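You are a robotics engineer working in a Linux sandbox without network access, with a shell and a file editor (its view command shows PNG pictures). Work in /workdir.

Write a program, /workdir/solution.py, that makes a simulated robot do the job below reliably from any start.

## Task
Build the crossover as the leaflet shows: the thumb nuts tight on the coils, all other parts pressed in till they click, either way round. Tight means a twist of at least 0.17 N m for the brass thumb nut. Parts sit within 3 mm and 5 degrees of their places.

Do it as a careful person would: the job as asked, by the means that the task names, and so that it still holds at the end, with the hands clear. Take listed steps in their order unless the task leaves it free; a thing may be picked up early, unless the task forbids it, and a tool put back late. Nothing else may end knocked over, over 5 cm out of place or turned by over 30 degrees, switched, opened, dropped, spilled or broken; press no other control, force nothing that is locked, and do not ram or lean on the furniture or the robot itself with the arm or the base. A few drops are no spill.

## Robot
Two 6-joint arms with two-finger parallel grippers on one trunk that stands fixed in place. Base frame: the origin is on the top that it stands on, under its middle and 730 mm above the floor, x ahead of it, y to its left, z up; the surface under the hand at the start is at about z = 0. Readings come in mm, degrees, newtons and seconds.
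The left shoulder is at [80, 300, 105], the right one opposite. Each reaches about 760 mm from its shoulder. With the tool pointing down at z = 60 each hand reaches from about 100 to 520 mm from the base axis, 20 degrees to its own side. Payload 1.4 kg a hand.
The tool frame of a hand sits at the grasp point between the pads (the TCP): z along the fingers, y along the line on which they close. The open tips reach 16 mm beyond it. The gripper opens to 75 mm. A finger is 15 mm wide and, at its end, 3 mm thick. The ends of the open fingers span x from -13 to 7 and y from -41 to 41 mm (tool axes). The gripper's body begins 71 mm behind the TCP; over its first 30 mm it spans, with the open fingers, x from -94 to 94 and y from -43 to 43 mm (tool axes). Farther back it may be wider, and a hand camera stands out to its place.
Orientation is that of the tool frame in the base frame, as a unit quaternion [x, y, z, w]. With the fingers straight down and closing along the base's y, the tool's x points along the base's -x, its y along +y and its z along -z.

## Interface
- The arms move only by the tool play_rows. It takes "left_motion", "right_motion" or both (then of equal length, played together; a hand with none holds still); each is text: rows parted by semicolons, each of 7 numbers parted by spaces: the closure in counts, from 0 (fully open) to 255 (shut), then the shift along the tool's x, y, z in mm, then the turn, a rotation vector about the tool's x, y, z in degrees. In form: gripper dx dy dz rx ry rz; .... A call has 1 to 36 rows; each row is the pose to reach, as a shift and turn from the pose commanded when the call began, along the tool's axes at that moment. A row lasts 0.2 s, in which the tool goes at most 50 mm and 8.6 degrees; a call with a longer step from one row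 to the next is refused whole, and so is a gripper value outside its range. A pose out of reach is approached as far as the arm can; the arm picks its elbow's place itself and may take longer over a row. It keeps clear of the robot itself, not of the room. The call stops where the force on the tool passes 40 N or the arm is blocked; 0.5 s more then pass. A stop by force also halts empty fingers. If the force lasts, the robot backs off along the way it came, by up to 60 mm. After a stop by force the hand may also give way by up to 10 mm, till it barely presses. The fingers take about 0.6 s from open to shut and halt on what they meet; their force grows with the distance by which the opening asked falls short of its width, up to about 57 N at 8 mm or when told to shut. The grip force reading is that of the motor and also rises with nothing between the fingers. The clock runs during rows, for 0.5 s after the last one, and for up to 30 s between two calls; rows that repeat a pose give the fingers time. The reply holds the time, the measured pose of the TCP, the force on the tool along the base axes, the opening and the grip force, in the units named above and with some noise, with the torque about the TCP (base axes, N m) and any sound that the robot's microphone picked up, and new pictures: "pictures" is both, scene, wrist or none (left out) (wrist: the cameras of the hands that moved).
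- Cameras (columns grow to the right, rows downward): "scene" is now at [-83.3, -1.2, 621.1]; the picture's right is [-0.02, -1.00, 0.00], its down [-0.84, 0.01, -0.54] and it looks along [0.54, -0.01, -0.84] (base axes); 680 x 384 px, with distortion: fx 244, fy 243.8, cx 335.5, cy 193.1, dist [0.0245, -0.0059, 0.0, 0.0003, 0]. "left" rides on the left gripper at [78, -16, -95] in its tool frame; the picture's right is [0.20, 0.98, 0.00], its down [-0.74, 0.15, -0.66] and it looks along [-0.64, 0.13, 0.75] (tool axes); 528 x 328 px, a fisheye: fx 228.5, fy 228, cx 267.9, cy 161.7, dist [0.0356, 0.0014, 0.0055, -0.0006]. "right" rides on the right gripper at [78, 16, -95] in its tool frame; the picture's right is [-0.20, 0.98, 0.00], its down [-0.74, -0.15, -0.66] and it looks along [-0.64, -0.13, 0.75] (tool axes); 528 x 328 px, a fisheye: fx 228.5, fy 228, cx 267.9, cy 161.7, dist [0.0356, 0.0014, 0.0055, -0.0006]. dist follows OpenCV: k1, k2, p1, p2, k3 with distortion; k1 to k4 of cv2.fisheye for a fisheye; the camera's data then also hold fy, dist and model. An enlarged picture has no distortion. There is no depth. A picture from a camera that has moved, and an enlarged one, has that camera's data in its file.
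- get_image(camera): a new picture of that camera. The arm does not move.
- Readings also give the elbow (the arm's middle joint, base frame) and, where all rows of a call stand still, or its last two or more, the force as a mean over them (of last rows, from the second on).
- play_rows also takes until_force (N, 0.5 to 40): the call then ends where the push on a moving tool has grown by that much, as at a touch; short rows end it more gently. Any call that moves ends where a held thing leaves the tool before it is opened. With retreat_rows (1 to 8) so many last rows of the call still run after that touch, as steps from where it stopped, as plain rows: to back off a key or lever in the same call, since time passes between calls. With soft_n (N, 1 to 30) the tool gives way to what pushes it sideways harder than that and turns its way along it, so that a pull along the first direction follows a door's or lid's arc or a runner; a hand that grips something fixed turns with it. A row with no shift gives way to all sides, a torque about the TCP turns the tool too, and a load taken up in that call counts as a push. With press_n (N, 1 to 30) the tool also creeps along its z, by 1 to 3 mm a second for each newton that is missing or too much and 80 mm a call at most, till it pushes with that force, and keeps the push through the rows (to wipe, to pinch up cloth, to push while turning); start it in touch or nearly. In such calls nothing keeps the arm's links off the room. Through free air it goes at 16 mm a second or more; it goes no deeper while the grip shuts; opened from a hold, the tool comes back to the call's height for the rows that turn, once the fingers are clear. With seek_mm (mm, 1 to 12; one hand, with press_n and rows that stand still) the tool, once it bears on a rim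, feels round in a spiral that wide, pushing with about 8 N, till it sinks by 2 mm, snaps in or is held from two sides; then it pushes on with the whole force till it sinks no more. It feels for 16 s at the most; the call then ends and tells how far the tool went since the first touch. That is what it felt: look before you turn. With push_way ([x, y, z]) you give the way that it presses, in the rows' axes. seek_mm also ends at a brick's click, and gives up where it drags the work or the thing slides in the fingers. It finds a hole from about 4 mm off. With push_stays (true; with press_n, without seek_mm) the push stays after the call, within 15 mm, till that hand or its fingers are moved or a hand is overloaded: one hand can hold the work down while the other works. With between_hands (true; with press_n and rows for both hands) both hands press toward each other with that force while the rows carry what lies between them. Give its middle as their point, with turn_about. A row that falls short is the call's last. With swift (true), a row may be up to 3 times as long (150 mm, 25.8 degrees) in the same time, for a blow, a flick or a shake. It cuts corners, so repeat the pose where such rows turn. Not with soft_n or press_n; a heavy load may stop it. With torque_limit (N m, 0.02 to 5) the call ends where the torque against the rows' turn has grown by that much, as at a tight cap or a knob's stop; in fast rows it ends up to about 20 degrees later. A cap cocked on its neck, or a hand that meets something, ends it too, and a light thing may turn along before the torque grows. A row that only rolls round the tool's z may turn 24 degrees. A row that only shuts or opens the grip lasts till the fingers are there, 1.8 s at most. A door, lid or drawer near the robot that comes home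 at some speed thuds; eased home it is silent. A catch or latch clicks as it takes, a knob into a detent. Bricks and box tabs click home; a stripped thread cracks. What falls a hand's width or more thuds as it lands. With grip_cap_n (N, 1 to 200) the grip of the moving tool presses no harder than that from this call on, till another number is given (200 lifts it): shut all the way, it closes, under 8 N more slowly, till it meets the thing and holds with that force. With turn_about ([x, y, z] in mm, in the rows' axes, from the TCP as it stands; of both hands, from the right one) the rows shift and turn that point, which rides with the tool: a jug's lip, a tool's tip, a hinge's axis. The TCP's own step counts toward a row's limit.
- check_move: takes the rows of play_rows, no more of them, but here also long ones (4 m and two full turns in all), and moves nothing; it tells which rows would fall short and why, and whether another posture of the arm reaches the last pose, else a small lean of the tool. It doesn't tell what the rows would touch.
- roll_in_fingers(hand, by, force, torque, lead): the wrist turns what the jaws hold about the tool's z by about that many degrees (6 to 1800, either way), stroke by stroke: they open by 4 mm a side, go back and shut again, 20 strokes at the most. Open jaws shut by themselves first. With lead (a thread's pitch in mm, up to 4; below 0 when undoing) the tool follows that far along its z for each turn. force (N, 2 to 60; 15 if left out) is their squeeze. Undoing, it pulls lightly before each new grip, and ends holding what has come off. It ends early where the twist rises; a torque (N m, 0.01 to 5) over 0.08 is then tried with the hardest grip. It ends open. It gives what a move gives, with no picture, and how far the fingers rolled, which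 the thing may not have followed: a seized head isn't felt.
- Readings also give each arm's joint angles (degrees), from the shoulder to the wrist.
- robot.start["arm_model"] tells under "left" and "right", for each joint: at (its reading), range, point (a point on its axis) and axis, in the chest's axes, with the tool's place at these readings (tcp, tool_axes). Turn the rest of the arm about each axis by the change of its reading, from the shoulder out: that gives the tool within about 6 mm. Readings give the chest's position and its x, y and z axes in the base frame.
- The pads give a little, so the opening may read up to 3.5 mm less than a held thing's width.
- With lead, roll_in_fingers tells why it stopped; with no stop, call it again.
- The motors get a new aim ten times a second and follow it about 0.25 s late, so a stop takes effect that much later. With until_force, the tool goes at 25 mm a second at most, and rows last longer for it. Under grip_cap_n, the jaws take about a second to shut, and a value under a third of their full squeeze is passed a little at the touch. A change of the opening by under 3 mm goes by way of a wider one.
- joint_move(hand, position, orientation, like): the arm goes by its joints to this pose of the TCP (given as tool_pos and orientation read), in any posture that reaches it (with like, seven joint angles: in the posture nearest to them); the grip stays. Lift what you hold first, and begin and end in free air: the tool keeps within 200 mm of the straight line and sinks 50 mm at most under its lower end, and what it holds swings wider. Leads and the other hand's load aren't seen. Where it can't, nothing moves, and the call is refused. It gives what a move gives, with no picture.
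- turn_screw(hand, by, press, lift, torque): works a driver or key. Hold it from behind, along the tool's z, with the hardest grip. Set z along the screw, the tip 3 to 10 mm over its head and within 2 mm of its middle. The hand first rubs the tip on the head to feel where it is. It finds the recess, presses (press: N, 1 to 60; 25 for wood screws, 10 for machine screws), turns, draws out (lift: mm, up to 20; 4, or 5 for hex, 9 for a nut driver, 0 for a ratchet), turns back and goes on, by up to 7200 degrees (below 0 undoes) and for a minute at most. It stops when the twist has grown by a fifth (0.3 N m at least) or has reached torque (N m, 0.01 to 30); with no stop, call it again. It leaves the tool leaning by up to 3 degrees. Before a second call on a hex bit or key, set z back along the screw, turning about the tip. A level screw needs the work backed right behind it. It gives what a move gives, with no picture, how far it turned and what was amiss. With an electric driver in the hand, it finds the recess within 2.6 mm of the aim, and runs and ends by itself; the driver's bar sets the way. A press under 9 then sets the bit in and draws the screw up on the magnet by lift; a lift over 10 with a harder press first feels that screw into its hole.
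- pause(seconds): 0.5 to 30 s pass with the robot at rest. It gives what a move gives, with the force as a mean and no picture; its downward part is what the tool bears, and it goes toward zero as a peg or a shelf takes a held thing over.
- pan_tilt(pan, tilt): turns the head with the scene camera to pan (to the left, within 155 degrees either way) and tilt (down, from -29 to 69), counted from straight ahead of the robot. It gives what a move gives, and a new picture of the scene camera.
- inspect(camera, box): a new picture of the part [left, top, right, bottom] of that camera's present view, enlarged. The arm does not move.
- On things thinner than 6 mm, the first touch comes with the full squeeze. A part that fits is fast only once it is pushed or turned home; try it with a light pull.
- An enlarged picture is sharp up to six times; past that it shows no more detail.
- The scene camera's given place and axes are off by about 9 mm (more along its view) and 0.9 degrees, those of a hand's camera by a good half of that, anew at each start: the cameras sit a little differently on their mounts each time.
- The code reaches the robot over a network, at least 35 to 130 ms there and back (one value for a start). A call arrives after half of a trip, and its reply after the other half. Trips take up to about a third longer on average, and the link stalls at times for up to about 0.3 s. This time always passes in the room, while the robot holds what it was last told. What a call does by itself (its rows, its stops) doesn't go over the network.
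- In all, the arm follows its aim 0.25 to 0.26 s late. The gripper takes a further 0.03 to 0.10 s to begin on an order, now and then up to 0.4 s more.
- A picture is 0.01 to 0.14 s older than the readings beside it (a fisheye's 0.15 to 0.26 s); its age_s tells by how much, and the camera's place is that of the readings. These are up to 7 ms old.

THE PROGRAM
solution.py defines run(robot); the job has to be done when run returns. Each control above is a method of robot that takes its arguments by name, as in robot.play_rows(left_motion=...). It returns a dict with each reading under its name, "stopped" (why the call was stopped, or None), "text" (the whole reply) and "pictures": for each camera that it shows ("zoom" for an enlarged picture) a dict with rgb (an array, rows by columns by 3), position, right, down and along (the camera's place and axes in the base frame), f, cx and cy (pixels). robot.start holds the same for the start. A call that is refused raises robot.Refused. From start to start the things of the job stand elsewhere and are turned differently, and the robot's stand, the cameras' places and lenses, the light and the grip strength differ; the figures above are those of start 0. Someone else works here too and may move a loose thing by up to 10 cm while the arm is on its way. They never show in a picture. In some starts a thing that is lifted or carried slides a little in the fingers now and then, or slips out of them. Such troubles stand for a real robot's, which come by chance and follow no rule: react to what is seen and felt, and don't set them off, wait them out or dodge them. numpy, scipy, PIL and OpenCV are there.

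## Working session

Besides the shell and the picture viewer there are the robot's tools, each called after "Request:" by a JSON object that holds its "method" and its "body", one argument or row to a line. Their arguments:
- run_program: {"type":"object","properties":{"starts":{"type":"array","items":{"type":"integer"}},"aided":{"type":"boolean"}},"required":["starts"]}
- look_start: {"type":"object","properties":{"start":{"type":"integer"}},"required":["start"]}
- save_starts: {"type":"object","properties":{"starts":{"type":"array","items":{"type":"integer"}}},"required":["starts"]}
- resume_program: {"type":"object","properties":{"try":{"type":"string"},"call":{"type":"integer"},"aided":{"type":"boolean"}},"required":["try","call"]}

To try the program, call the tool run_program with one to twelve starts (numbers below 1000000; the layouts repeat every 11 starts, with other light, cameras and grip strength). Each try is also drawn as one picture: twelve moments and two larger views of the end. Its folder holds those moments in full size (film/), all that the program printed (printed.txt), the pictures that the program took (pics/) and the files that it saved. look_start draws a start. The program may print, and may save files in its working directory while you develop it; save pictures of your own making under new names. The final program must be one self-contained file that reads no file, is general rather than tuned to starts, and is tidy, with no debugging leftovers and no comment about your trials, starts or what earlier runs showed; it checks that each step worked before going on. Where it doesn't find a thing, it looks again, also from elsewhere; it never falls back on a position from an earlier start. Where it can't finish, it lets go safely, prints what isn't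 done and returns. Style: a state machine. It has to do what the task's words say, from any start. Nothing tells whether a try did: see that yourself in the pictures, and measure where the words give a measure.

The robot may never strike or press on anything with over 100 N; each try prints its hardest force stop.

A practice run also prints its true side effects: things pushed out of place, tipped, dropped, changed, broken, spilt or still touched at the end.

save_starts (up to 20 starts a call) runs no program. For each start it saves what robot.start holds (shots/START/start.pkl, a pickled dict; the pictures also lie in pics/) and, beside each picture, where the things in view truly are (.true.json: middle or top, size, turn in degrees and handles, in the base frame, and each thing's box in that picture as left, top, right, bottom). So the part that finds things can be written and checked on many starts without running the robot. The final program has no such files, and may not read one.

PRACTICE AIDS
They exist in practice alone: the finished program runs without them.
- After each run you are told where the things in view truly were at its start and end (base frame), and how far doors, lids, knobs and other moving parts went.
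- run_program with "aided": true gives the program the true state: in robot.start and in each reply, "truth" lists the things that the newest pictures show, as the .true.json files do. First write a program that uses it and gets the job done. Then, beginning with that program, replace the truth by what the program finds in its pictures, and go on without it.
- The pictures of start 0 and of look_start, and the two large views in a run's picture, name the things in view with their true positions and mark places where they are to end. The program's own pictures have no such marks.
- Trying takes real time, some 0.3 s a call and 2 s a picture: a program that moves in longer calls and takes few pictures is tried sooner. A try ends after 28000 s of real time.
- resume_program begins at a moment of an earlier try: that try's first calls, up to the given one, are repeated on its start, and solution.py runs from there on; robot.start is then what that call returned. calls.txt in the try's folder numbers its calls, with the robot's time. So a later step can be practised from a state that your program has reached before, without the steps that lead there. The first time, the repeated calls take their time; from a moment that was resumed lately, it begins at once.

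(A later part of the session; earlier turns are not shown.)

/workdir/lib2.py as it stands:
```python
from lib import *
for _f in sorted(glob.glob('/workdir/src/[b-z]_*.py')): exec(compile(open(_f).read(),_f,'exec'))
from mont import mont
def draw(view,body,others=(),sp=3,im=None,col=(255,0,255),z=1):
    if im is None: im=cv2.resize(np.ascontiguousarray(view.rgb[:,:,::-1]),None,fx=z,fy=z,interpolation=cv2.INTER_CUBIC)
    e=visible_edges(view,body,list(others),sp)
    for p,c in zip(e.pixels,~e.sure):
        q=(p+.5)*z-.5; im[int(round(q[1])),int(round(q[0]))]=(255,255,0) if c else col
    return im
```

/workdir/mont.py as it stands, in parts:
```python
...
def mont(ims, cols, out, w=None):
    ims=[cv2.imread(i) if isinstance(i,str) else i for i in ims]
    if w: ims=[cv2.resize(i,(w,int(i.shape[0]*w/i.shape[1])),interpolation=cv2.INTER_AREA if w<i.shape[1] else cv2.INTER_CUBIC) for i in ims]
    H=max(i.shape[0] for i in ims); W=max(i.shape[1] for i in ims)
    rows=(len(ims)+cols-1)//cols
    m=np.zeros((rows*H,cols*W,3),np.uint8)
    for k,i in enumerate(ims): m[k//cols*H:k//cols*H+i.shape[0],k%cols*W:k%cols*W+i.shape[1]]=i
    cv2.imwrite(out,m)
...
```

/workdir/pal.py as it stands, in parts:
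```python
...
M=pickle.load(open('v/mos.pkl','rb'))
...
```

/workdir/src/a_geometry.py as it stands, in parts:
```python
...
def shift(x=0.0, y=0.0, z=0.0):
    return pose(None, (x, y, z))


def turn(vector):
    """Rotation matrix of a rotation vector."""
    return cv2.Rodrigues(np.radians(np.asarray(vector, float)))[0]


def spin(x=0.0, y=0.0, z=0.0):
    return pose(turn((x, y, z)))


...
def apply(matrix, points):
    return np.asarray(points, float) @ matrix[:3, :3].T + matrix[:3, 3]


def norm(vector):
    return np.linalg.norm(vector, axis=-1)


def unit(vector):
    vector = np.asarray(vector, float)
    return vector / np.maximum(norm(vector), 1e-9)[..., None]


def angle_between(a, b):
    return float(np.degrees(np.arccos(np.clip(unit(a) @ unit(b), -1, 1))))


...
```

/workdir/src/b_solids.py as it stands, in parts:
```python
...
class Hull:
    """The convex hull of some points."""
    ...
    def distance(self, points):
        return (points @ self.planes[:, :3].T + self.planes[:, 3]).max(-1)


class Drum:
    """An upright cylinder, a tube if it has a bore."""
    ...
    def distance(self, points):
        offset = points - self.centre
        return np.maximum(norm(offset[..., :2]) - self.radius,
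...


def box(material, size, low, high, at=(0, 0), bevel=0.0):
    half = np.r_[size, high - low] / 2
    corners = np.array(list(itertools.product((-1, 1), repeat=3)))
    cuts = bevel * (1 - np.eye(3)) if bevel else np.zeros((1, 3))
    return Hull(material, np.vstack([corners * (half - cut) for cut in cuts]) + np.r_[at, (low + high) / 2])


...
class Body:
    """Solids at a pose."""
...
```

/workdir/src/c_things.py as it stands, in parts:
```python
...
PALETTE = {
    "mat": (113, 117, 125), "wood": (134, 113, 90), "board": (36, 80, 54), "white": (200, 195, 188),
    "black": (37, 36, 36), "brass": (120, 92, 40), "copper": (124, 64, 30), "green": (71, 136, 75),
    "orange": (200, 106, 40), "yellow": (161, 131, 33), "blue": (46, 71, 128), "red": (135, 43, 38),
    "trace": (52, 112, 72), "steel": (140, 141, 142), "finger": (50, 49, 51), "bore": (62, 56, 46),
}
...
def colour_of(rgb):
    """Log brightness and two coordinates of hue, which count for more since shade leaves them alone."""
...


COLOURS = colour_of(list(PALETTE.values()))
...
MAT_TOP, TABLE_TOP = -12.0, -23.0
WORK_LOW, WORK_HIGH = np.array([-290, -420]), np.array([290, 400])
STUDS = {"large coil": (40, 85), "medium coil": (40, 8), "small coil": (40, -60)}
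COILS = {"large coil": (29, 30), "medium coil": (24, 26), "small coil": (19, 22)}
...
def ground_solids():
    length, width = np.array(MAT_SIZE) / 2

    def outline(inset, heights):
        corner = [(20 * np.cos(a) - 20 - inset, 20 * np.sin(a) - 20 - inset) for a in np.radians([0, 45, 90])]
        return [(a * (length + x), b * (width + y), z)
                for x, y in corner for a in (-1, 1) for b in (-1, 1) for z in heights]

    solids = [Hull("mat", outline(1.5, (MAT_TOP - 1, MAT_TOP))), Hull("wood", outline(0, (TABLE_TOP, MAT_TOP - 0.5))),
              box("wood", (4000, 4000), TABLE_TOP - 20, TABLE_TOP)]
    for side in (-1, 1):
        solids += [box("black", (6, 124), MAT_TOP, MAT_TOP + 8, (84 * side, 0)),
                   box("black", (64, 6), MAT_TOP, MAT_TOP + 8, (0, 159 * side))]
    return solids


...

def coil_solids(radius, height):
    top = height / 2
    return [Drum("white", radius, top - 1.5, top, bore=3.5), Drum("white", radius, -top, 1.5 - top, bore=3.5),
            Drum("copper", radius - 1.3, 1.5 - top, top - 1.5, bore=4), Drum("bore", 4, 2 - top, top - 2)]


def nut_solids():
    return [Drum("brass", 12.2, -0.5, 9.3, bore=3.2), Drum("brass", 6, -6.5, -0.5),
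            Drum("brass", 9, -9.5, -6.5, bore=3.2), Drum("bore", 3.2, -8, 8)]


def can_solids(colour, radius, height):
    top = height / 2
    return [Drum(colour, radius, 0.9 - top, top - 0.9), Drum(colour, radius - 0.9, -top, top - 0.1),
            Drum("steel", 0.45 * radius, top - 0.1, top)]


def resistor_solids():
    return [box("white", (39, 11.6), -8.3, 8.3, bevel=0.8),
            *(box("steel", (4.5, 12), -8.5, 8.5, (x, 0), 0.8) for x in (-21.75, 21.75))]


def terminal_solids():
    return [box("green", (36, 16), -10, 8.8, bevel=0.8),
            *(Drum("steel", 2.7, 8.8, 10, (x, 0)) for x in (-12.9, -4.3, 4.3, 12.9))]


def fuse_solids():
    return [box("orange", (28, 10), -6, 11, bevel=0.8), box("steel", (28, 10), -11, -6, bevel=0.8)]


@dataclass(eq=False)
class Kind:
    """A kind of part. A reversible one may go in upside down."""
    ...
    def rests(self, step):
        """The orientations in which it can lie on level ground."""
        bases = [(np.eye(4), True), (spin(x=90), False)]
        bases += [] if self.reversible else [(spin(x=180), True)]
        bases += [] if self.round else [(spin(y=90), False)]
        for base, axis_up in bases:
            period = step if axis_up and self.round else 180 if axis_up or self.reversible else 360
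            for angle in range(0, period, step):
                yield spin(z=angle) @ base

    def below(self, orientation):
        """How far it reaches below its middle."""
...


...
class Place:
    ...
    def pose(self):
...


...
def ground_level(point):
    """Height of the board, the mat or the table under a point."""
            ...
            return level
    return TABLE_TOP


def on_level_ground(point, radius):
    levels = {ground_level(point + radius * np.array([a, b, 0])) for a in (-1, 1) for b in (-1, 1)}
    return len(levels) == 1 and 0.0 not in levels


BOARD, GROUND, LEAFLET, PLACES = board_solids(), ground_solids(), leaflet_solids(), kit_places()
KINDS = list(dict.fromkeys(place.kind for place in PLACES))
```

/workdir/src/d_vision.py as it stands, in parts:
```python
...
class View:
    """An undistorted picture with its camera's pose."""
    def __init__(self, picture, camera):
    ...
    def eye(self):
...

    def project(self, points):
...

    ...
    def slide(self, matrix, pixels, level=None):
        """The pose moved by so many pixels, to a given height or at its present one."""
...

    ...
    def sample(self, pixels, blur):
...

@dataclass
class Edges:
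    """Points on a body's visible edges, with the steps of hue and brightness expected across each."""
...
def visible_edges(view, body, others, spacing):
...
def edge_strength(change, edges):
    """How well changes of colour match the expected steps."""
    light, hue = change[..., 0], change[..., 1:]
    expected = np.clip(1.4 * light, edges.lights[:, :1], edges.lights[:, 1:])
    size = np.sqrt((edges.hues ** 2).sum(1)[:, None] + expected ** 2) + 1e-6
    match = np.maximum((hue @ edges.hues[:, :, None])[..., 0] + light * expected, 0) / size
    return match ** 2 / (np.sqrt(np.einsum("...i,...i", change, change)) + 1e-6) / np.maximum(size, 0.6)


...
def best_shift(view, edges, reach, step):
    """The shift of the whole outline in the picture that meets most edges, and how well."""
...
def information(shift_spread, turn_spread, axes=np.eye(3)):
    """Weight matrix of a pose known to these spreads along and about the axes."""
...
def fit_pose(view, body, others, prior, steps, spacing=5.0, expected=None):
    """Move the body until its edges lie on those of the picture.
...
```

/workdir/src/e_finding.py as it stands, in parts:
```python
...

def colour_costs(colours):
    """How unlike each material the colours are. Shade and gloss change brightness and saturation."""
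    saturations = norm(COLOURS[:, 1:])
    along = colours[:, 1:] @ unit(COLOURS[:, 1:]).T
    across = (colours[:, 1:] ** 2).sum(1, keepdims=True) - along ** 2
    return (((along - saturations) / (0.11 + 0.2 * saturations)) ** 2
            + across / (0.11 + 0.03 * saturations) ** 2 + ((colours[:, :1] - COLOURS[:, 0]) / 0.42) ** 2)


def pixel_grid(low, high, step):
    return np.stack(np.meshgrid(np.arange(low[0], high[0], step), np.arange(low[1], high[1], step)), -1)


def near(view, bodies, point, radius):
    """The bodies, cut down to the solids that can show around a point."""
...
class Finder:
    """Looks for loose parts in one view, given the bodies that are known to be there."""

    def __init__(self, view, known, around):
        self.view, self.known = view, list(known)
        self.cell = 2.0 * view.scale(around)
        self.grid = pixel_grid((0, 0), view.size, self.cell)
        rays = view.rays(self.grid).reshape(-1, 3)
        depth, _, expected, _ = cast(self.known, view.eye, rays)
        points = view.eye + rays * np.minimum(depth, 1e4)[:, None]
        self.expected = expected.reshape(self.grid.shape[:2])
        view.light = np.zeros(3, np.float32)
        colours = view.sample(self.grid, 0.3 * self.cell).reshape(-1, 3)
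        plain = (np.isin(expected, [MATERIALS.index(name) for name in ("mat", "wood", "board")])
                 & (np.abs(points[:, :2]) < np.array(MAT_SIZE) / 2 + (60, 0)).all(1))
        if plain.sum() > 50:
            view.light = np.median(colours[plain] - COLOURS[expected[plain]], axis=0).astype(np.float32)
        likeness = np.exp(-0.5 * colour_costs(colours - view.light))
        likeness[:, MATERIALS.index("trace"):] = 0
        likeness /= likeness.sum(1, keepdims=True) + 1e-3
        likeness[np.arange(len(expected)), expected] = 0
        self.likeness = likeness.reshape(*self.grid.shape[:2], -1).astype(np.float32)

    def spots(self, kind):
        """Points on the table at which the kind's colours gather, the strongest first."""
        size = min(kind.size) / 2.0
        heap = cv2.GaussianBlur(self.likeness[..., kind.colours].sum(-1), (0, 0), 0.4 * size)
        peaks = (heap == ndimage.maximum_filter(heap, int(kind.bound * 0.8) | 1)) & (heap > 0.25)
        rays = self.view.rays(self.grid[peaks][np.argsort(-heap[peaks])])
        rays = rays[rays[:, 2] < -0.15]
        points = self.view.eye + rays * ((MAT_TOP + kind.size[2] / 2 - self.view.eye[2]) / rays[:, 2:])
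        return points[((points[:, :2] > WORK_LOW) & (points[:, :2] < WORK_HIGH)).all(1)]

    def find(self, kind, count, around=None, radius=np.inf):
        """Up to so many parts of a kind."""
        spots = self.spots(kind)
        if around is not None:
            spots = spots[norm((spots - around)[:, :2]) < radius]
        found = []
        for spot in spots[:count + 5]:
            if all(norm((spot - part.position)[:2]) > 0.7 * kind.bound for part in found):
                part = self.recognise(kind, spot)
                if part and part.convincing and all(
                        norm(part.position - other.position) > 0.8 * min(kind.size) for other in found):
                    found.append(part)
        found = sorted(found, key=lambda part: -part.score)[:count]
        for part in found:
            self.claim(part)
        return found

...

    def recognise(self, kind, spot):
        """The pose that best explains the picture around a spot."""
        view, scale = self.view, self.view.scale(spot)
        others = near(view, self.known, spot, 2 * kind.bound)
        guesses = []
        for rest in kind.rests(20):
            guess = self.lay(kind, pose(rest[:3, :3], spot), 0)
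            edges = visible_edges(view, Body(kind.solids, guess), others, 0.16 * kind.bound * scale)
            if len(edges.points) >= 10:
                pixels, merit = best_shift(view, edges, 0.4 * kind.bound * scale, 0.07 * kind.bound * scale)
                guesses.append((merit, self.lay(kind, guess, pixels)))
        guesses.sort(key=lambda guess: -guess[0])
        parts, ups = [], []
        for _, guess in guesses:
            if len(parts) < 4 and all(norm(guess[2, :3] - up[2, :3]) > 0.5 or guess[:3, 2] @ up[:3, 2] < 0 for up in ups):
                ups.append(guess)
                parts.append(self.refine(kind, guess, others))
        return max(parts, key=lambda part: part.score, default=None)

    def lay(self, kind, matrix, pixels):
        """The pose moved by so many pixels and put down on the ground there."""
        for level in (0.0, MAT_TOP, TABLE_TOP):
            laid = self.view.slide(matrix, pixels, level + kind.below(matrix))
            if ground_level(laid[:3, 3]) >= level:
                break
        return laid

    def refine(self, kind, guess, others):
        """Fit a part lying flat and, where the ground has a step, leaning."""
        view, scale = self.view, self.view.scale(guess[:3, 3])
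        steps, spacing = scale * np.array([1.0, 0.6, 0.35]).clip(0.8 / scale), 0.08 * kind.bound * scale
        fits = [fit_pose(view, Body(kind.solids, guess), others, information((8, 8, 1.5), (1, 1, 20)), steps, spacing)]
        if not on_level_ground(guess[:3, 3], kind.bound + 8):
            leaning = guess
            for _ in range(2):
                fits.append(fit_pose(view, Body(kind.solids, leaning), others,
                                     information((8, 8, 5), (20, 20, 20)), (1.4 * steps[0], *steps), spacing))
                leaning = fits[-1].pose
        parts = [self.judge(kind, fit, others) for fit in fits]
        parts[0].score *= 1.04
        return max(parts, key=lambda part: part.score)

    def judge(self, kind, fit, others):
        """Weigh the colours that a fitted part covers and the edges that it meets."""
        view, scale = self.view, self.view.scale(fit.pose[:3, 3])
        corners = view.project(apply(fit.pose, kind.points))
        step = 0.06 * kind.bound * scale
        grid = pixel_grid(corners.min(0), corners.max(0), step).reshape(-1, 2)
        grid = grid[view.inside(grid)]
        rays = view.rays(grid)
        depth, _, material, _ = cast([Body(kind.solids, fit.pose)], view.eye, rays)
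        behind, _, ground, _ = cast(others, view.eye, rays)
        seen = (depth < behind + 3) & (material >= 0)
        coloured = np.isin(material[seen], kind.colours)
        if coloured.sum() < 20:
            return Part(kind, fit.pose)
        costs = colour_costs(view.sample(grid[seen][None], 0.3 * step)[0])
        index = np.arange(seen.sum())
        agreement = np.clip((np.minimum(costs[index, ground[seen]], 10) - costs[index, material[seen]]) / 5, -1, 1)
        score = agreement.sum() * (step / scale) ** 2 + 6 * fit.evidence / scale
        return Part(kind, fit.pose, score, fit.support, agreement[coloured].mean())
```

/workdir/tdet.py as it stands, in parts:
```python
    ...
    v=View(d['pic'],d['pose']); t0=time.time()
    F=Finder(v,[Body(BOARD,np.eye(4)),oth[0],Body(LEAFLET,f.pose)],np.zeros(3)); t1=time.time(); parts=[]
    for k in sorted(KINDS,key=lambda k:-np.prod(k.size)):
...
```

View /workdir/v/m.png

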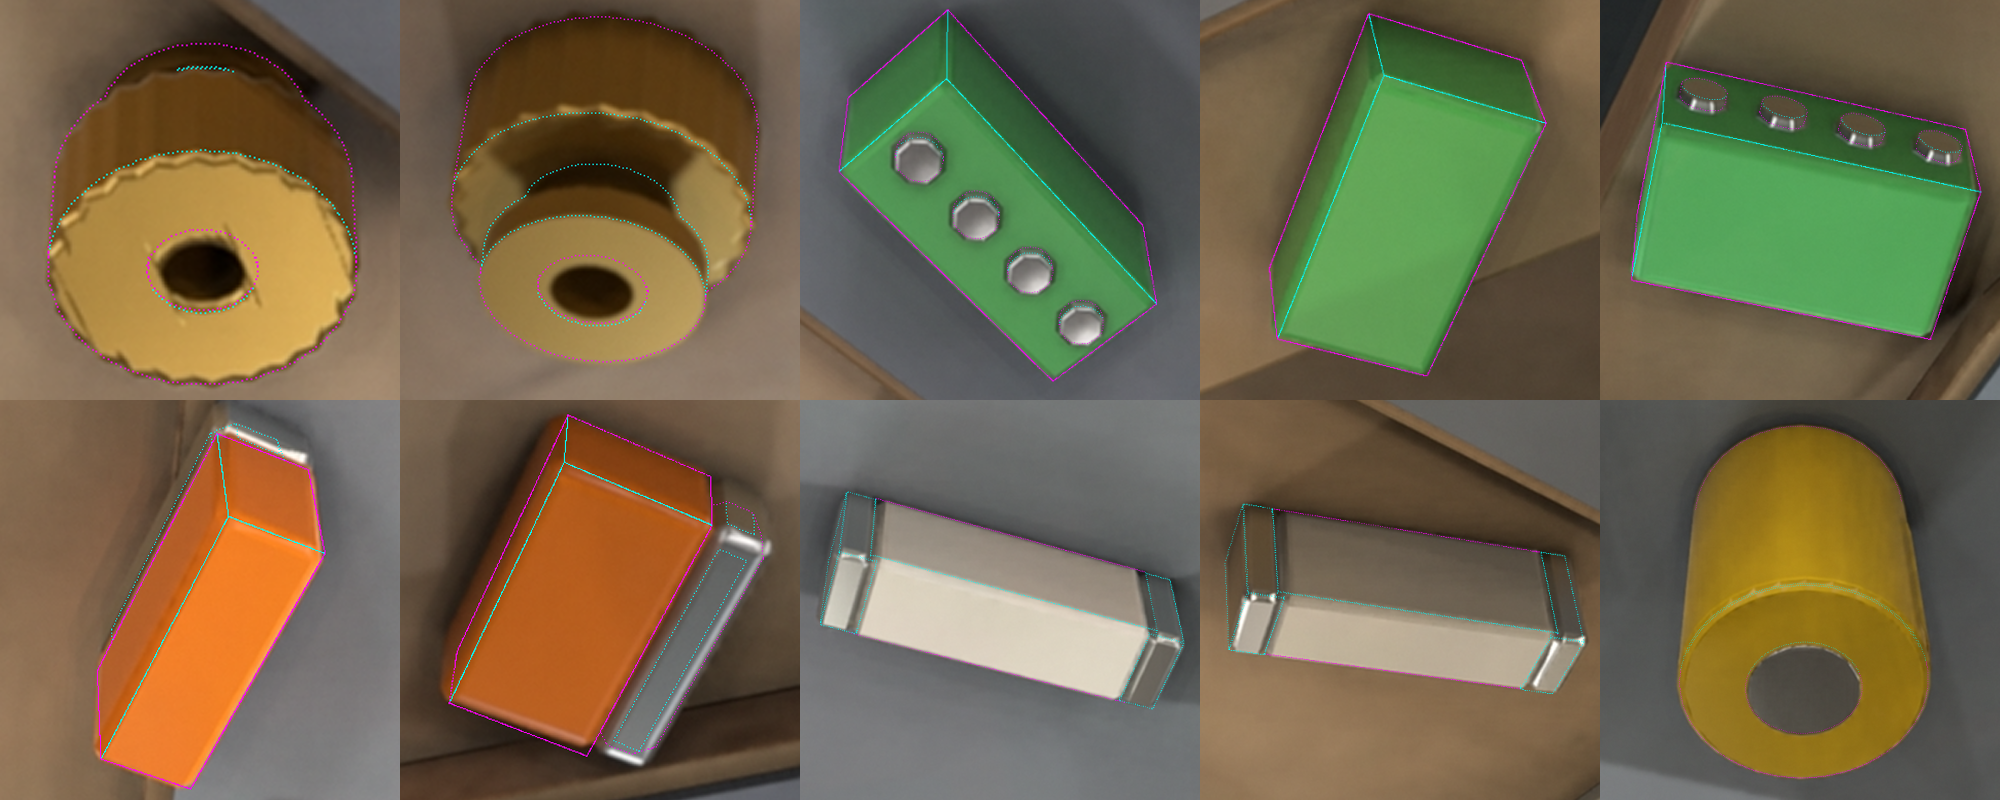

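```bash
cd /workdir && python - <<'E'
s=open('src/c_things.py').read()
a=s.index('def coil_solids'); b=s.index('@dataclass(eq=False)\nclass Kind')
s=s[:a]+'''def coil_solids(radius, height):
    top = height / 2
    return [Drum("white", radius, top - 1.5, top, bore=3.5), Drum("white", radius, -top, 1.5 - top, bore=3.5),
            Drum("copper", radius - 1.4, 1.5 - top, top - 1.5), Drum("bore", 3.5, 0.1 - top, top - 0.1)]


def nut_solids():
    return [Drum("brass", 12.2, -1.2, 9.1, bore=3.3), Drum("brass", 6.3, -6.3, -1.2),
            Drum("brass", 9, -9.5, -6.3, bore=3.3), Drum("bore", 3.3, -9.4, 9.0)]


def can_solids(colour, radius, height):
    top = height / 2 - 0.4
    return [Drum(colour, radius, -top, top), Drum("steel", 0.47 * radius, top + 0.3, top + 0.4)]


def resistor_solids():
    return [box("white", (38.6, 11.6), -8.1, 8.1),
            *(box("steel", (4.4, 11.5), -8.25, 8.25, (x, 0)) for x in (-21.5, 21.5))]


def terminal_solids():
    return [box("green", (35.6, 15.6), -9.75, 9.7),
            *(Drum("steel", 2.55, 9.7, 11, (x, 0)) for x in (-13.5, -4.5, 4.5, 13.5))]


def fuse_solids():
    return [box("orange", (27.5, 9.5), -5.8, 10.7), box("steel", (27.5, 9.5), -10.7, -5.8)]


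'''+s[b:]
a=s.index('def on_level_ground'); b=s.index('BOARD, GROUND, LEAFLET, PLACES')
s=s[:a]+'''def uphill(point, radius):
    """The way towards a step in the ground near a point; zero if there is none."""
    ways = [turn((0, 0, angle)) @ X for angle in range(0, 360, 30)]
    rise = sum(ground_level(point + radius * way) * way for way in ways)
    return unit(rise) if norm(rise) > 1 else np.zeros(3)


'''+s[b:]
s=s.replace('''        """The orientations in which it can lie on level ground."""
        bases = [(np.eye(4), True), (spin(x=90), False)]
        bases += [] if self.reversible else [(spin(x=180), True)]
        bases += [] if self.round else [(spin(y=90), False)]
        for base, axis_up in bases:
            period = step if axis_up and self.round else 180 if axis_up or self.reversible else 360
            for angle in range(0, period, step):
                yield spin(z=angle) @ base
''','''        """The orientations in which it can lie on level ground, the upright ones first."""
        bases = [(np.eye(4), True), (spin(x=90), False)]
        bases += [] if self.reversible else [(spin(x=180), True)]
        bases += [] if self.round else [(spin(y=90), False)]
        for base, axis_up in bases:
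            period = step if axis_up and self.round else 180 if axis_up or self.reversible else 360
            for angle in range(0, period, step):
                yield spin(z=angle) @ base

    def tilt(self, orientation):
        """How far it is from upright."""
        tilt = angle_between(orientation[:3, 2], Z)
        return min(tilt, 180 - tilt) if self.reversible else tilt

    def twin(self, matrix, model):
        """Of the poses that look the same, the one nearest to a model."""
        if self.reversible and matrix[:3, 2] @ model[:3, 2] < 0:
            matrix = matrix @ spin(x=180)
        relative = matrix[:3, :3].T @ model[:3, :3]
        angle = np.degrees(np.arctan2(relative[1, 0] - relative[0, 1], relative[0, 0] + relative[1, 1]))
        return matrix @ spin(z=angle if self.round else 180 * round(angle / 180))
''')
open('src/c_things.py','w').write(s)
s=open('src/b_solids.py').read()
a=s.index('def box('); b=s.index('@dataclass\nclass Body')
s=s[:a]+'''def box(material, size, low, high, at=(0, 0)):
    corners = np.array(list(itertools.product((-0.5, 0.5), repeat=3)))
    return Hull(material, corners * np.r_[size, high - low] + np.r_[at, (low + high) / 2])


'''+s[b:]
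open('src/b_solids.py','w').write(s)
s=open('src/d_vision.py').read()
s=s.replace('''    return match ** 2 / (np.sqrt(np.einsum("...i,...i", change, change)) + 1e-6) / np.maximum(size, 0.6)''','''    return match * match * match / (np.einsum("...i,...i", change, change) + 1e-9) / np.maximum(size, 0.6)''')
open('src/d_vision.py','w').write(s)
s=open('src/e_finding.py').read()
a=s.index('    def recognise'); b=s.index('    def judge')
s=s[:a]+'''    def recognise(self, kind, spot):
        """The pose that best explains the picture around a spot."""
        view, scale = self.view, self.view.scale(spot)
        others = near(view, self.known, spot, 2 * kind.bound)
        rests = list(kind.rests(20))
        rise = uphill(spot, kind.bound + 14)
        if rise.any():
            rests += [spin(*(lean * np.cross(rise, Z))) @ rest
                      for rest in rests if kind.tilt(rest) < 1 for lean in (12, 24)]
        guesses = []
        for rest in rests:
            guess = self.lay(kind, pose(rest[:3, :3], spot), 0)
            edges = visible_edges(view, Body(kind.solids, guess), others, 0.16 * kind.bound * scale)
            if len(edges.points) >= 10:
                pixels, merit = best_shift(view, edges, 0.36 * kind.bound * scale, 0.07 * kind.bound * scale)
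                guesses.append((merit, self.lay(kind, guess, pixels)))
        tried = []
        for _, guess in sorted(guesses, key=lambda guess: -guess[0]):
            ups = [kind.twin(other, guess)[:3, 2] for other in tried]
            if len(tried) < 5 and all(angle_between(up, guess[:3, 2]) > (8 if abs(up[2]) > 0.5 else 50) for up in ups):
                tried.append(guess)
        parts = [self.refine(kind, guess, others) for guess in tried]
        return max(parts, key=lambda part: part.score, default=None)

    def lay(self, kind, matrix, pixels):
        """The pose moved by so many pixels and put down on the ground there."""
        leaning = 5 < kind.tilt(matrix) < 45
        for level in (0.0, MAT_TOP, TABLE_TOP):
            laid = self.view.slide(matrix, pixels, level + kind.below(matrix))
            lowest = apply(laid, kind.points[(kind.points @ laid[2, :3]).argmin()])
            if ground_level(lowest if leaning else laid[:3, 3]) >= level:
                break
        return laid

    def settle(self, kind, matrix, others):
        """The pose moved along the line of sight to the nearest touch with the ground."""
        ray = unit(matrix[:3, 3] - self.view.eye)
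        moves = np.arange(-20, 20.1, 0.5)
        points = apply(matrix, kind.points) + moves[:, None, None] * ray
        gaps = np.min([body.distance(points).min(1) for body in others], axis=0)
        touches = moves[:-1][(gaps[:-1] > 0.3) & (gaps[1:] <= 0.3)]
        return shift(*(ray * min(touches, key=abs, default=0))) @ matrix

    def refine(self, kind, guess, others):
        """Fit a part that lies flat or, where the ground is uneven, leans."""
        view, scale = self.view, self.view.scale(guess[:3, 3])
        steps, spacing = np.maximum(scale * np.array([0.9, 0.55, 0.3]), 0.8), 0.08 * kind.bound * scale
        flat = np.abs(guess[2, :3]).max() > 0.999
        prior = information((8, 8, self.doubt), (0.5, 0.5, 20))
        if uphill(guess[:3, 3], kind.bound + 3).any() or ground_level(guess[:3, 3]) == 0 or not flat:
            prior = information((8, 8, self.doubt), (8, 8, 20))
            guess = fit_pose(view, Body(kind.solids, guess), others, prior, steps[:2], spacing).pose
            guess, steps = self.settle(kind, guess, others), steps[1:]
        part = self.judge(kind, fit_pose(view, Body(kind.solids, guess), others, prior, steps, spacing), others)
        part.score *= 1.05 if kind.tilt(part.pose) < 30 else 1.0
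        return part

'''+s[b:]
s=s.replace('''    def __init__(self, view, known, around):
        self.view, self.known = view, list(known)''','''    def __init__(self, view, known, around, doubt):
        self.view, self.known, self.doubt = view, list(known), doubt''').replace('''given the bodies that are known to be there."""''','''given the bodies that are known to be there.

    doubt is how far the ground may lie above or below its expected height.
    """''')
open('src/e_finding.py','w').write(s)
E
sed -i 's/np.zeros(3)); t1/np.zeros(3),0.1); t1/' tdet.py; (python tdet.py 11 12 13 14 15 16 > v/o1.txt & python tdet.py 17 18 19 20 21 > v/o2.txt; wait); cat v/o1.txt v/o2.txt | sed 's/np.float64//g' | cut -c1-130
```

```text
== 11 leaf 0.88 [204.78 -58.28] time 0.7 12.8 15 min sup/col 0.73 0.5
   thumb nut [177.0, 25.0, 10.0] [-0.   0.3  1. ] tilt 0 6 dyaw 0 sup 0.73 col 0.98
   fuse [195.0, -229.0, 22.0] [ 0.2 -1.3  1. ] tilt 0 7 dyaw -2 sup 0.87 col 0.99
   black capacitor [323.0, -125.0, 26.0] [ 1.  -0.6 -0.4] tilt 0 1 dyaw 0 sup 0.97 col 0.5
== 12 leaf 0.91 [208.58 -13.71] time 0.4 17.5 14 min sup/col 0.64 0.48
   thumb nut [533.0, 432.0, 11.0] [-2.6 -1.2  0.7] tilt 9 16 dyaw 0 sup 0.64 col 0.6
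   resistor [465.0, -16.0, 20.0] [-0.3  0.3  1. ] tilt 0 4 dyaw 2 sup 0.97 col 0.49
   fuse [518.0, -264.0, 22.0] [ 1.9 -1.4  1.1] tilt 0 7 dyaw -1 sup 0.74 col 0.48
  MISSED black can capacitor [424.0, -265.0, 26.0] 0 None
== 13 leaf 0.82 [200.2  -12.51] time 0.6 16.6 14 min sup/col 0.67 0.79
   thumb nut [414.0, 306.0, 21.0] [ 1.4  1.2 -0.5] tilt 0 1 dyaw 0 sup 0.67 col 0.97
  MISSED black can capacitor [289.0, -341.0, 15.0] 0 None
== 14 leaf 0.96 [202.7   47.06] time 0.7 15.5 15 min sup/col 0.7 0.68
== 15 leaf 0.79 [198.28 -48.76] time 0.5 18.3 15 min sup/col 0.59 0.43
   thumb nut [467.0, 318.0, 21.0] [ 2.   1.4 -0.5] tilt 0 1 dyaw 0 sup 0.64 col 0.73
  MISSED ceramic resistor [496.0, -270.0, 20.0] 0 (array([ 520.72, -289.29,   22.25]), (0.5890789866229683), (0.5827069972934514))
   terminal block [169.0, -11.0, 10.0] [1.5 1.2 1.8] tilt 0 12 dyaw 0 sup 0.85 col 0.82
   yellow capacitor [552.0, -277.0, 23.0] [ 2.6 -1.6 -0.9] tilt 0 0 dyaw 0 sup 0.77 col 0.43
== 16 leaf 0.91 [203.83 -43.8 ] time 0.4 12.7 14 min sup/col 0.69 0.78
   resistor [509.0, -81.0, 20.0] [0.3 0.1 0.3] tilt 0 5 dyaw 1 sup 0.95 col 0.78
   fuse [447.0, -233.0, 22.0] [ 3.1 -1.9 -0.3] tilt 0 1 dyaw 1 sup 0.87 col 0.88
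  MISSED black can capacitor [178.0, -119.0, 15.0] 0 None
== 17 leaf 0.95 [194.6   36.82] time 0.8 14.4 14 min sup/col 0.66 0.41
   thumb nut [242.0, 75.0, 21.0] [ 0.9 -0.  -0.5] tilt 0 1 dyaw 0 sup 0.66 col 0.97
   resistor [547.0, -172.0, 9.0] [ 0.5 -0.4  0.5] tilt 180 2 dyaw 0 sup 0.7 col 0.41
   resistor [180.0, -15.0, 16.0] [0.2 0.  1.4] tilt 18 27 dyaw -2 sup 0.94 col 0.95
   terminal block [296.0, -333.0, 8.0] [ 0.5 -1.7 -0.2] tilt 90 88 dyaw 0 sup 0.88 col 0.95
   fuse [197.0, -239.0, 22.0] [ 0.4 -1.4  1.3] tilt 0 9 dyaw -1 sup 0.89 col 0.97
  MISSED black can capacitor [268.0, -247.0, 26.0] 0 None
== 18 leaf 0.8 [203.68 -15.67] time 0.5 15.2 14 min sup/col 0.68 0.48
   thumb nut [567.0, 323.0, 10.0] [-0.1 -0.2 -0.9] tilt 180 179 dyaw 0 sup 0.68 col 0.73
   resistor [481.0, -233.0, 20.0] [-3.4  1.1  4.5] tilt 0 0 dyaw 0 sup 0.96 col 0.78
   fuse [174.0, -194.0, 5.0] [-0.5 -0.7  1.6] tilt 90 88 dyaw 0 sup 0.91 col 0.99
   red capacitor [550.0, -270.0, 18.0] [ 2.4 -1.4 -0.9] tilt 0 0 dyaw 0 sup 0.88 col 0.48
  MISSED black can capacitor [158.0, -73.0, 15.0] 0 None
== 19 leaf 0.86 [204.25   8.33] time 0.7 12.9 13 min sup/col 0.68 0.56
   thumb nut [437.0, 423.0, 21.0] [1.  1.2 0.5] tilt 0 4 dyaw 0 sup 0.68 col 0.92
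  MISSED ceramic resistor [568.0, -192.0, 9.0] 0 (array([ 231.48, -216.03,   19.26]), (0.9462227889106561), (0.9399813696976133))
  MISSED orange blade fuse [549.0, -265.0, 5.0] 90 None
== 20 leaf 0.95 [193.02  69.12] time 0.7 15.4 14 min sup/col 0.64 0.78
  MISSED ceramic resistor [491.0, 97.0, 20.0] 0 (array([234.6 , -25.92,  21.07]), (0.973886078029288), (0.7835170831445768))
   red capacitor [164.0, 25.0, 12.0] [ 0.3  0.5 -0. ] tilt 90 89 dyaw 0 sup 0.93 col 0.97
  MISSED black can capacitor [153.0, -260.0, 15.0] 0 None
== 21 leaf 0.93 [192.87 -25.17] time 0.5 16.6 15 min sup/col 0.7 0.7
   resistor [187.0, -53.0, 18.0] [ 2.  -0.4 -3.1] tilt 25 27 dyaw 0 sup 0.94 col 0.98
   terminal block [218.0, -334.0, 8.0] [ 0.2 -1.6 -0.2] tilt 90 90 dyaw 0 sup 0.79 col 0.95
   blue capacitor [542.0, -215.0, 15.0] [ 1.  -1.2  0.2] tilt 90 89 dyaw 0 sup 0.95 col 0.99
```

```bash
cd /workdir && cat > tmiss.py <<'E'
from pal import *
cases=[(12,'black',(424,-265,26)),(13,'black',(289,-341,15)),(16,'black',(178,-119,15)),(17,'black',(268,-247,26)),(15,'resistor',(496,-270,20)),(19,'resistor',(568,-192,9)),(19,'fuse',(549,-265,5)),(20,'resistor',(491,97,20)),(15,'yellow',(552,-277,23)),(18,'red',(550,-270,18))]
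ims=[]
for K,n,c in cases:
    d=M[K]; v=View(d['pic'],d['pose']); k=next(k for k in KINDS if n in k.name); c=np.array(c)-[357,65,23.]
    F=Finder(v,[Body(BOARD,np.eye(4)),Body(GROUND,np.eye(4)),Body(LEAFLET,d['leaflet'])],np.zeros(3),.1)
    sp=F.spots(k); dd=norm((sp-c)[:,:2]); p=F.recognise(k,c); q=v.project(c)
    col=v.sample(q[None,None]+np.array([[[0,0],[0,8],[-6,4]]]),1.0)[0]
    print(K,n,len(sp),'rank',dd.argmin(),dd.min().round(),(p.position-c).round(1),round(p.support,2),round(p.colour,2),round(p.score),(col-COLOURS[k.colours[0]]).round(2).tolist())
    q=q.astype(int); im=np.pad(draw(v,p,F.known,1.5,z=3),((180,180),(180,180),(0,0))); ims.append(im[3*q[1]+30:3*q[1]+330,3*q[0]+30:3*q[0]+330])
mont(ims,5,'v/m.png',300)
E
python tmiss.py
```

```text
12 black 8 rank 6 6.0 [ 1.5 -1.4 -0.4] 0.96 0.48 834 [[-0.09000000357627869, -0.10000000149011612, -0.029999999329447746], [-0.14000000059604645, -0.07000000029802322, -0.009999999776482582], [-0.05000000074505806, -0.15000000596046448, -0.05000000074505806]]
13 black 5 rank 2 194.0 [ 1.4 -2.1 -0.4] 0.6 -0.04 173 [[-0.09000000357627869, 0.27000001072883606, 0.009999999776482582], [-0.11999999731779099, 0.41999998688697815, 0.029999999329447746], [-0.07999999821186066, 0.33000001311302185, -0.0]]
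16 black 8 rank 6 2.0 [ 1.1 -1.   8.1] 0.81 0.58 604 [[0.23000000417232513, 0.009999999776482582, -0.009999999776482582], [0.12999999523162842, 0.15000000596046448, -0.009999999776482582], [0.41999998688697815, 0.05000000074505806, -0.03999999910593033]]
17 black 8 rank 6 5.0 [ 0.8 -1.4 -0.4] 0.94 0.76 1054 [[0.25999999046325684, -0.03999999910593033, -0.0], [-0.10999999940395355, -0.11999999731779099, -0.05000000074505806], [-0.07000000029802322, -0.15000000596046448, -0.05000000074505806]]
15 resistor 11 rank 6 44.0 [ 0.9 -1.1 -0.1] 0.88 0.75 941 [[0.25, -0.05000000074505806, -0.009999999776482582], [-0.41999998688697815, 0.05999999865889549, -0.0], [0.25, -0.05999999865889549, -0.0]]
19 resistor 10 rank 1 70.0 [ 1.5 -0.6 -0.8] 0.66 0.49 631 [[-0.4399999976158142, 0.12999999523162842, 0.0], [-0.5899999737739563, 0.10000000149011612, -0.0], [-0.5099999904632568, 0.12999999523162842, 0.009999999776482582]]
19 fuse 4 rank 1 596.0 [ 1.9 -1.2 -0.3] 0.66 -0.5 -19 [[0.8899999856948853, -2.359999895095825, -0.3400000035762787], [-0.1599999964237213, -2.119999885559082, -0.1899999976158142], [0.019999999552965164, -2.200000047683716, -0.2199999988079071]]
20 resistor 9 rank 4 5.0 [ 1.2  0.2 -0.8] 0.96 0.63 1006 [[-0.20999999344348907, -0.009999999776482582, -0.0], [-0.3499999940395355, -0.009999999776482582, -0.029999999329447746], [-0.2800000011920929, -0.009999999776482582, -0.019999999552965164]]
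15 yellow 1 rank 0 24.0 [ 2.6 -1.6 -0.9] 0.77 0.42 1392 [[-0.07999999821186066, -0.07000000029802322, -0.07999999821186066], [-0.10000000149011612, -0.14000000059604645, -0.11999999731779099], [-0.14000000059604645, 0.09000000357627869, -0.009999999776482582]]
18 red 1 rank 0 18.0 [ 1.9 -1.2 -0.5] 0.87 0.48 962 [[-0.2199999988079071, 0.25999999046325684, -0.03999999910593033], [-0.27000001072883606, 0.25, 0.009999999776482582], [-0.23000000417232513, 0.23000000417232513, 0.10999999940395355]]
```

View /workdir/v/m.png

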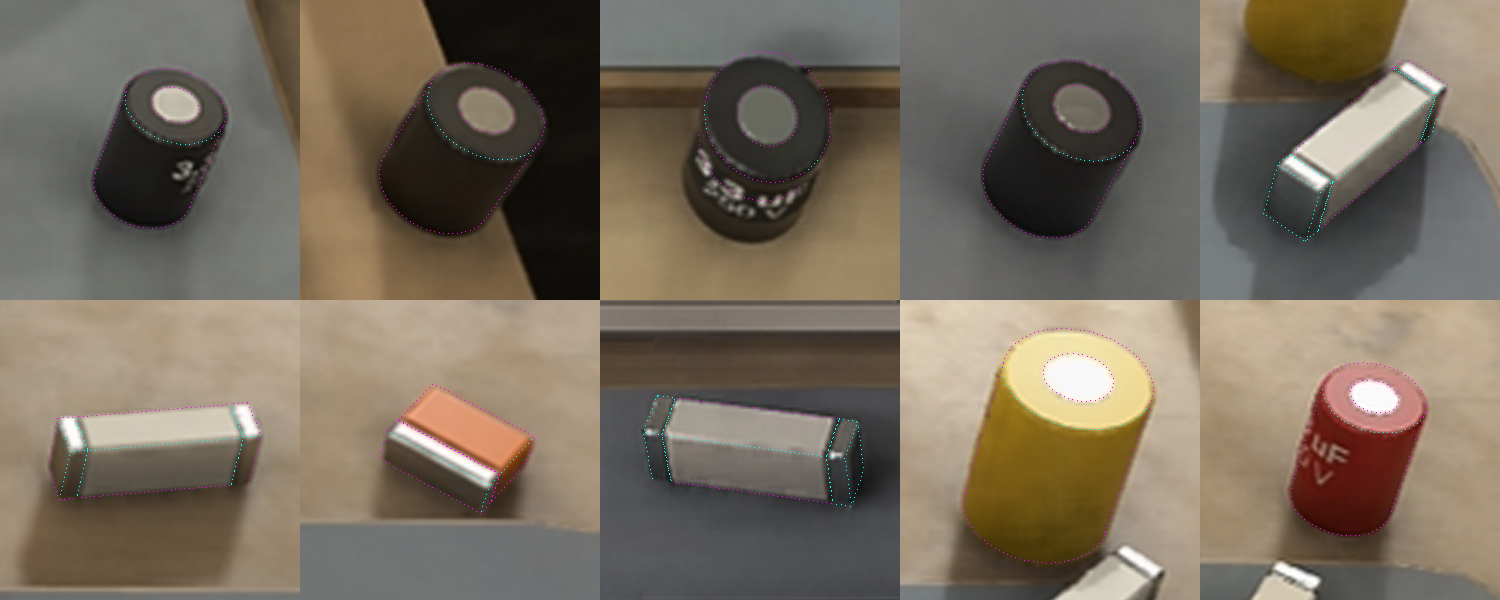

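```bash
cd /workdir && python - <<'E'
from pal import *
for K in (11,13,17):
  d=M[K]; v=View(d['pic'],d['pose'])
  for x in (-200,-50,100,200):
    for sg in (-1,1):
        ys=sg*np.arange(371,440,1.); p=v.project(np.c_[0*ys+x,ys,0*ys-23]); c=v.sample(p[None],1.0)[0]; print(ys[1:][np.argmin(np.diff(c[:,0])[4:])+4],end=' ')
  print()
E
python - <<'E'
s=open('/workdir/src/c_things.py').read()
s=s.replace('''box("wood", (4000, 4000), TABLE_TOP - 20, TABLE_TOP)]''','''box("wood", (1200, TABLE_SIDES[1] - TABLE_SIDES[0]), TABLE_TOP - 20, TABLE_TOP, (100, np.mean(TABLE_SIDES))),
              box("black", (20000, 20000), -760, -750)]''')
s=s.replace("STUDS = {","TABLE_SIDES = (-412, 386)\nSTUDS = {",1)
open('/workdir/src/c_things.py','w').write(s)
s=open('/workdir/src/e_finding.py').read()
a=s.index('def colour_costs'); b=s.index('def pixel_grid')
s=s[:a]+'''def colour_costs(colours):
    """How unlike each material the colours are, allowing for glare and for light off the wood."""
    glossy = colour_of(np.hypot(list(PALETTE.values()), 100))
    costs = []
    for looks, penalty in ((COLOURS, 0.0), (glossy, 2.5), (COLOURS + (0, 0.25, 0), 1.5)):
        saturations = norm(looks[:, 1:])
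        along = colours[:, 1:] @ unit(looks[:, 1:]).T
        across = (colours[:, 1:] ** 2).sum(1, keepdims=True) - along ** 2
        costs.append(((along - saturations) / (0.1 + 0.18 * saturations)) ** 2 + penalty
                     + across / (0.1 + 0.03 * saturations) ** 2 + ((colours[:, :1] - looks[:, 0]) / 0.42) ** 2)
    return np.min(costs, axis=0)


'''+s[b:]
s=s.replace('''        heap = cv2.GaussianBlur(self.likeness[..., kind.colours].sum(-1), (0, 0), 0.4 * size)
        peaks = (heap == ndimage.maximum_filter(heap, int(kind.bound * 0.8) | 1)) & (heap > 0.25)''','''        likeness = self.likeness[..., kind.colours].sum(-1)
        heap = cv2.GaussianBlur(likeness, (0, 0), 0.4 * size) - cv2.GaussianBlur(likeness, (0, 0), 0.6 * kind.bound)
        peaks = (heap == ndimage.maximum_filter(heap, int(kind.bound * 0.8) | 1)) & (heap > 0.08)''')
s=s.replace('''        for spot in spots[:count + 5]:
''','''        for spot in spots[:count + 8]:
            if sum(part.support > 0.72 and part.colour > 0.6 for part in found) >= count:
                break
''')
open('/workdir/src/e_finding.py','w').write(s)
E
cd /workdir; cat > det.sh <<'E'
(python tdet.py 11 12 13 14 15 16 > v/o1.txt & python tdet.py 17 18 19 20 21 > v/o2.txt; wait); cat v/o1.txt v/o2.txt | sed 's/np.float64//g' | cut -c1-130
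E
sed -i 's/abs(tilt-t\[.tilt.\])>4 or abs(dy)>4 or p.support<.68 or p.colour<.55 or t\[.tilt.\]>45/abs(tilt-t["tilt"])>7 or abs(dy)>4 or p.support<.65 or p.colour<.5/' tdet.py; sh det.sh
```

```text
-420.0 384.0 -420.0 384.0 -420.0 377.0 -420.0 383.0 
-420.0 384.0 -436.0 384.0 -420.0 384.0 -420.0 383.0 
-420.0 384.0 -422.0 384.0 -420.0 383.0 -420.0 383.0 
== 11 leaf 0.87 [204.79 -58.29] time 1.7 13.9 15 min sup/col 0.73 0.47
   fuse [195.0, -229.0, 22.0] [ 0.2 -1.2  1.2] tilt 0 8 dyaw -2 sup 0.87 col 1.0
   black capacitor [323.0, -125.0, 26.0] [ 1.  -0.6 -0.4] tilt 0 1 dyaw 0 sup 0.97 col 0.47
== 12 leaf 0.88 [208.73 -13.74] time 1.2 18.5 14 min sup/col 0.68 0.49
   thumb nut [533.0, 432.0, 11.0] [3.2 4.  1.5] tilt 9 89 dyaw 0 sup 0.68 col 0.63
   resistor [220.0, 11.0, 20.0] [-0.9 -0.3  1.3] tilt 0 4 dyaw -1 sup 0.97 col 0.49
  MISSED ceramic resistor [465.0, -16.0, 20.0] 0 (array([219.08,  10.68,  21.34]), (0.9728279708304028), (0.485939986817925))
   fuse [518.0, -264.0, 22.0] [ 1.9 -1.4  1.1] tilt 0 7 dyaw -1 sup 0.74 col 0.63
== 13 leaf 0.8 [200.25 -12.45] time 1.2 17.5 14 min sup/col 0.67 0.59
   resistor [158.0, -103.0, 9.0] [1.9 0.2 6.3] tilt 0 17 dyaw 1 sup 0.82 col 0.87
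  MISSED black can capacitor [289.0, -341.0, 15.0] 0 None
== 14 leaf 0.94 [202.82  47.07] time 0.8 14.3 15 min sup/col 0.7 0.55
== 15 leaf 0.76 [198.29 -48.76] time 1.4 17.9 14 min sup/col 0.64 0.51
   thumb nut [467.0, 318.0, 21.0] [ 2.   1.4 -0.5] tilt 0 1 dyaw 0 sup 0.64 col 0.74
  MISSED ceramic resistor [249.0, 19.0, 20.0] 0 (array([ 496.51, -270.82,   20.3 ]), (0.9021766225374233), (0.5069203041638543))
== 16 leaf 0.89 [203.71 -43.9 ] time 0.8 13.2 15 min sup/col 0.69 0.46
   resistor [393.0, -151.0, 20.0] [ 0.9 -0.3 -0.8] tilt 0 1 dyaw 1 sup 0.96 col 0.46
   fuse [447.0, -233.0, 22.0] [ 3.1 -1.9 -0.3] tilt 0 1 dyaw 1 sup 0.87 col 0.93
   black capacitor [178.0, -119.0, 15.0] [ 1.4 -1.   8. ] tilt 0 18 dyaw 0 sup 0.79 col 0.81
== 17 leaf 0.94 [194.62  36.88] time 1.7 13.3 15 min sup/col 0.66 0.45
   resistor [547.0, -172.0, 9.0] [ 0.8 -0.6  0.3] tilt 180 3 dyaw 0 sup 0.7 col 0.45
   fuse [197.0, -239.0, 22.0] [ 0.4 -1.4  1.3] tilt 0 8 dyaw -1 sup 0.89 col 0.99
== 18 leaf 0.77 [203.79 -15.7 ] time 1.2 17.2 14 min sup/col 0.68 0.44
   resistor [481.0, -172.0, 20.0] [ 1.1 -0.6 -0.8] tilt 0 0 dyaw 1 sup 0.97 col 0.44
  MISSED black can capacitor [158.0, -73.0, 15.0] 0 None
== 19 leaf 0.85 [204.17   8.41] time 1.1 18.6 15 min sup/col 0.63 0.38
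   thumb nut [437.0, 423.0, 21.0] [0.9 1.2 0.5] tilt 0 4 dyaw 0 sup 0.63 col 0.93
   resistor [568.0, -192.0, 9.0] [ 1.5 -0.6 -0.8] tilt 0 1 dyaw 2 sup 0.65 col 0.52
   fuse [549.0, -265.0, 5.0] [ 1.8 -1.2 -0.3] tilt 90 90 dyaw 0 sup 0.66 col 0.38
   yellow capacitor [426.0, -327.0, 23.0] [ 1.5 -2.2  0.3] tilt 0 178 dyaw 0 sup 0.86 col 0.86
== 20 leaf 0.95 [193.03  69.25] time 1.8 14.5 15 min sup/col 0.67 0.39
  MISSED ceramic resistor [491.0, 97.0, 20.0] 0 (array([234.6 , -25.93,  21.07]), (0.9739488990655824), (0.3910798467033096))
   resistor [235.0, -26.0, 20.0] [-0.4  0.1  1.1] tilt 0 2 dyaw 1 sup 0.97 col 0.39
== 21 leaf 0.91 [192.84 -25.14] time 1.3 12.8 15 min sup/col 0.7 0.59
   resistor [187.0, -53.0, 18.0] [-0.3 -0.3 -2.8] tilt 25 12 dyaw -1 sup 0.96 col 0.85
```

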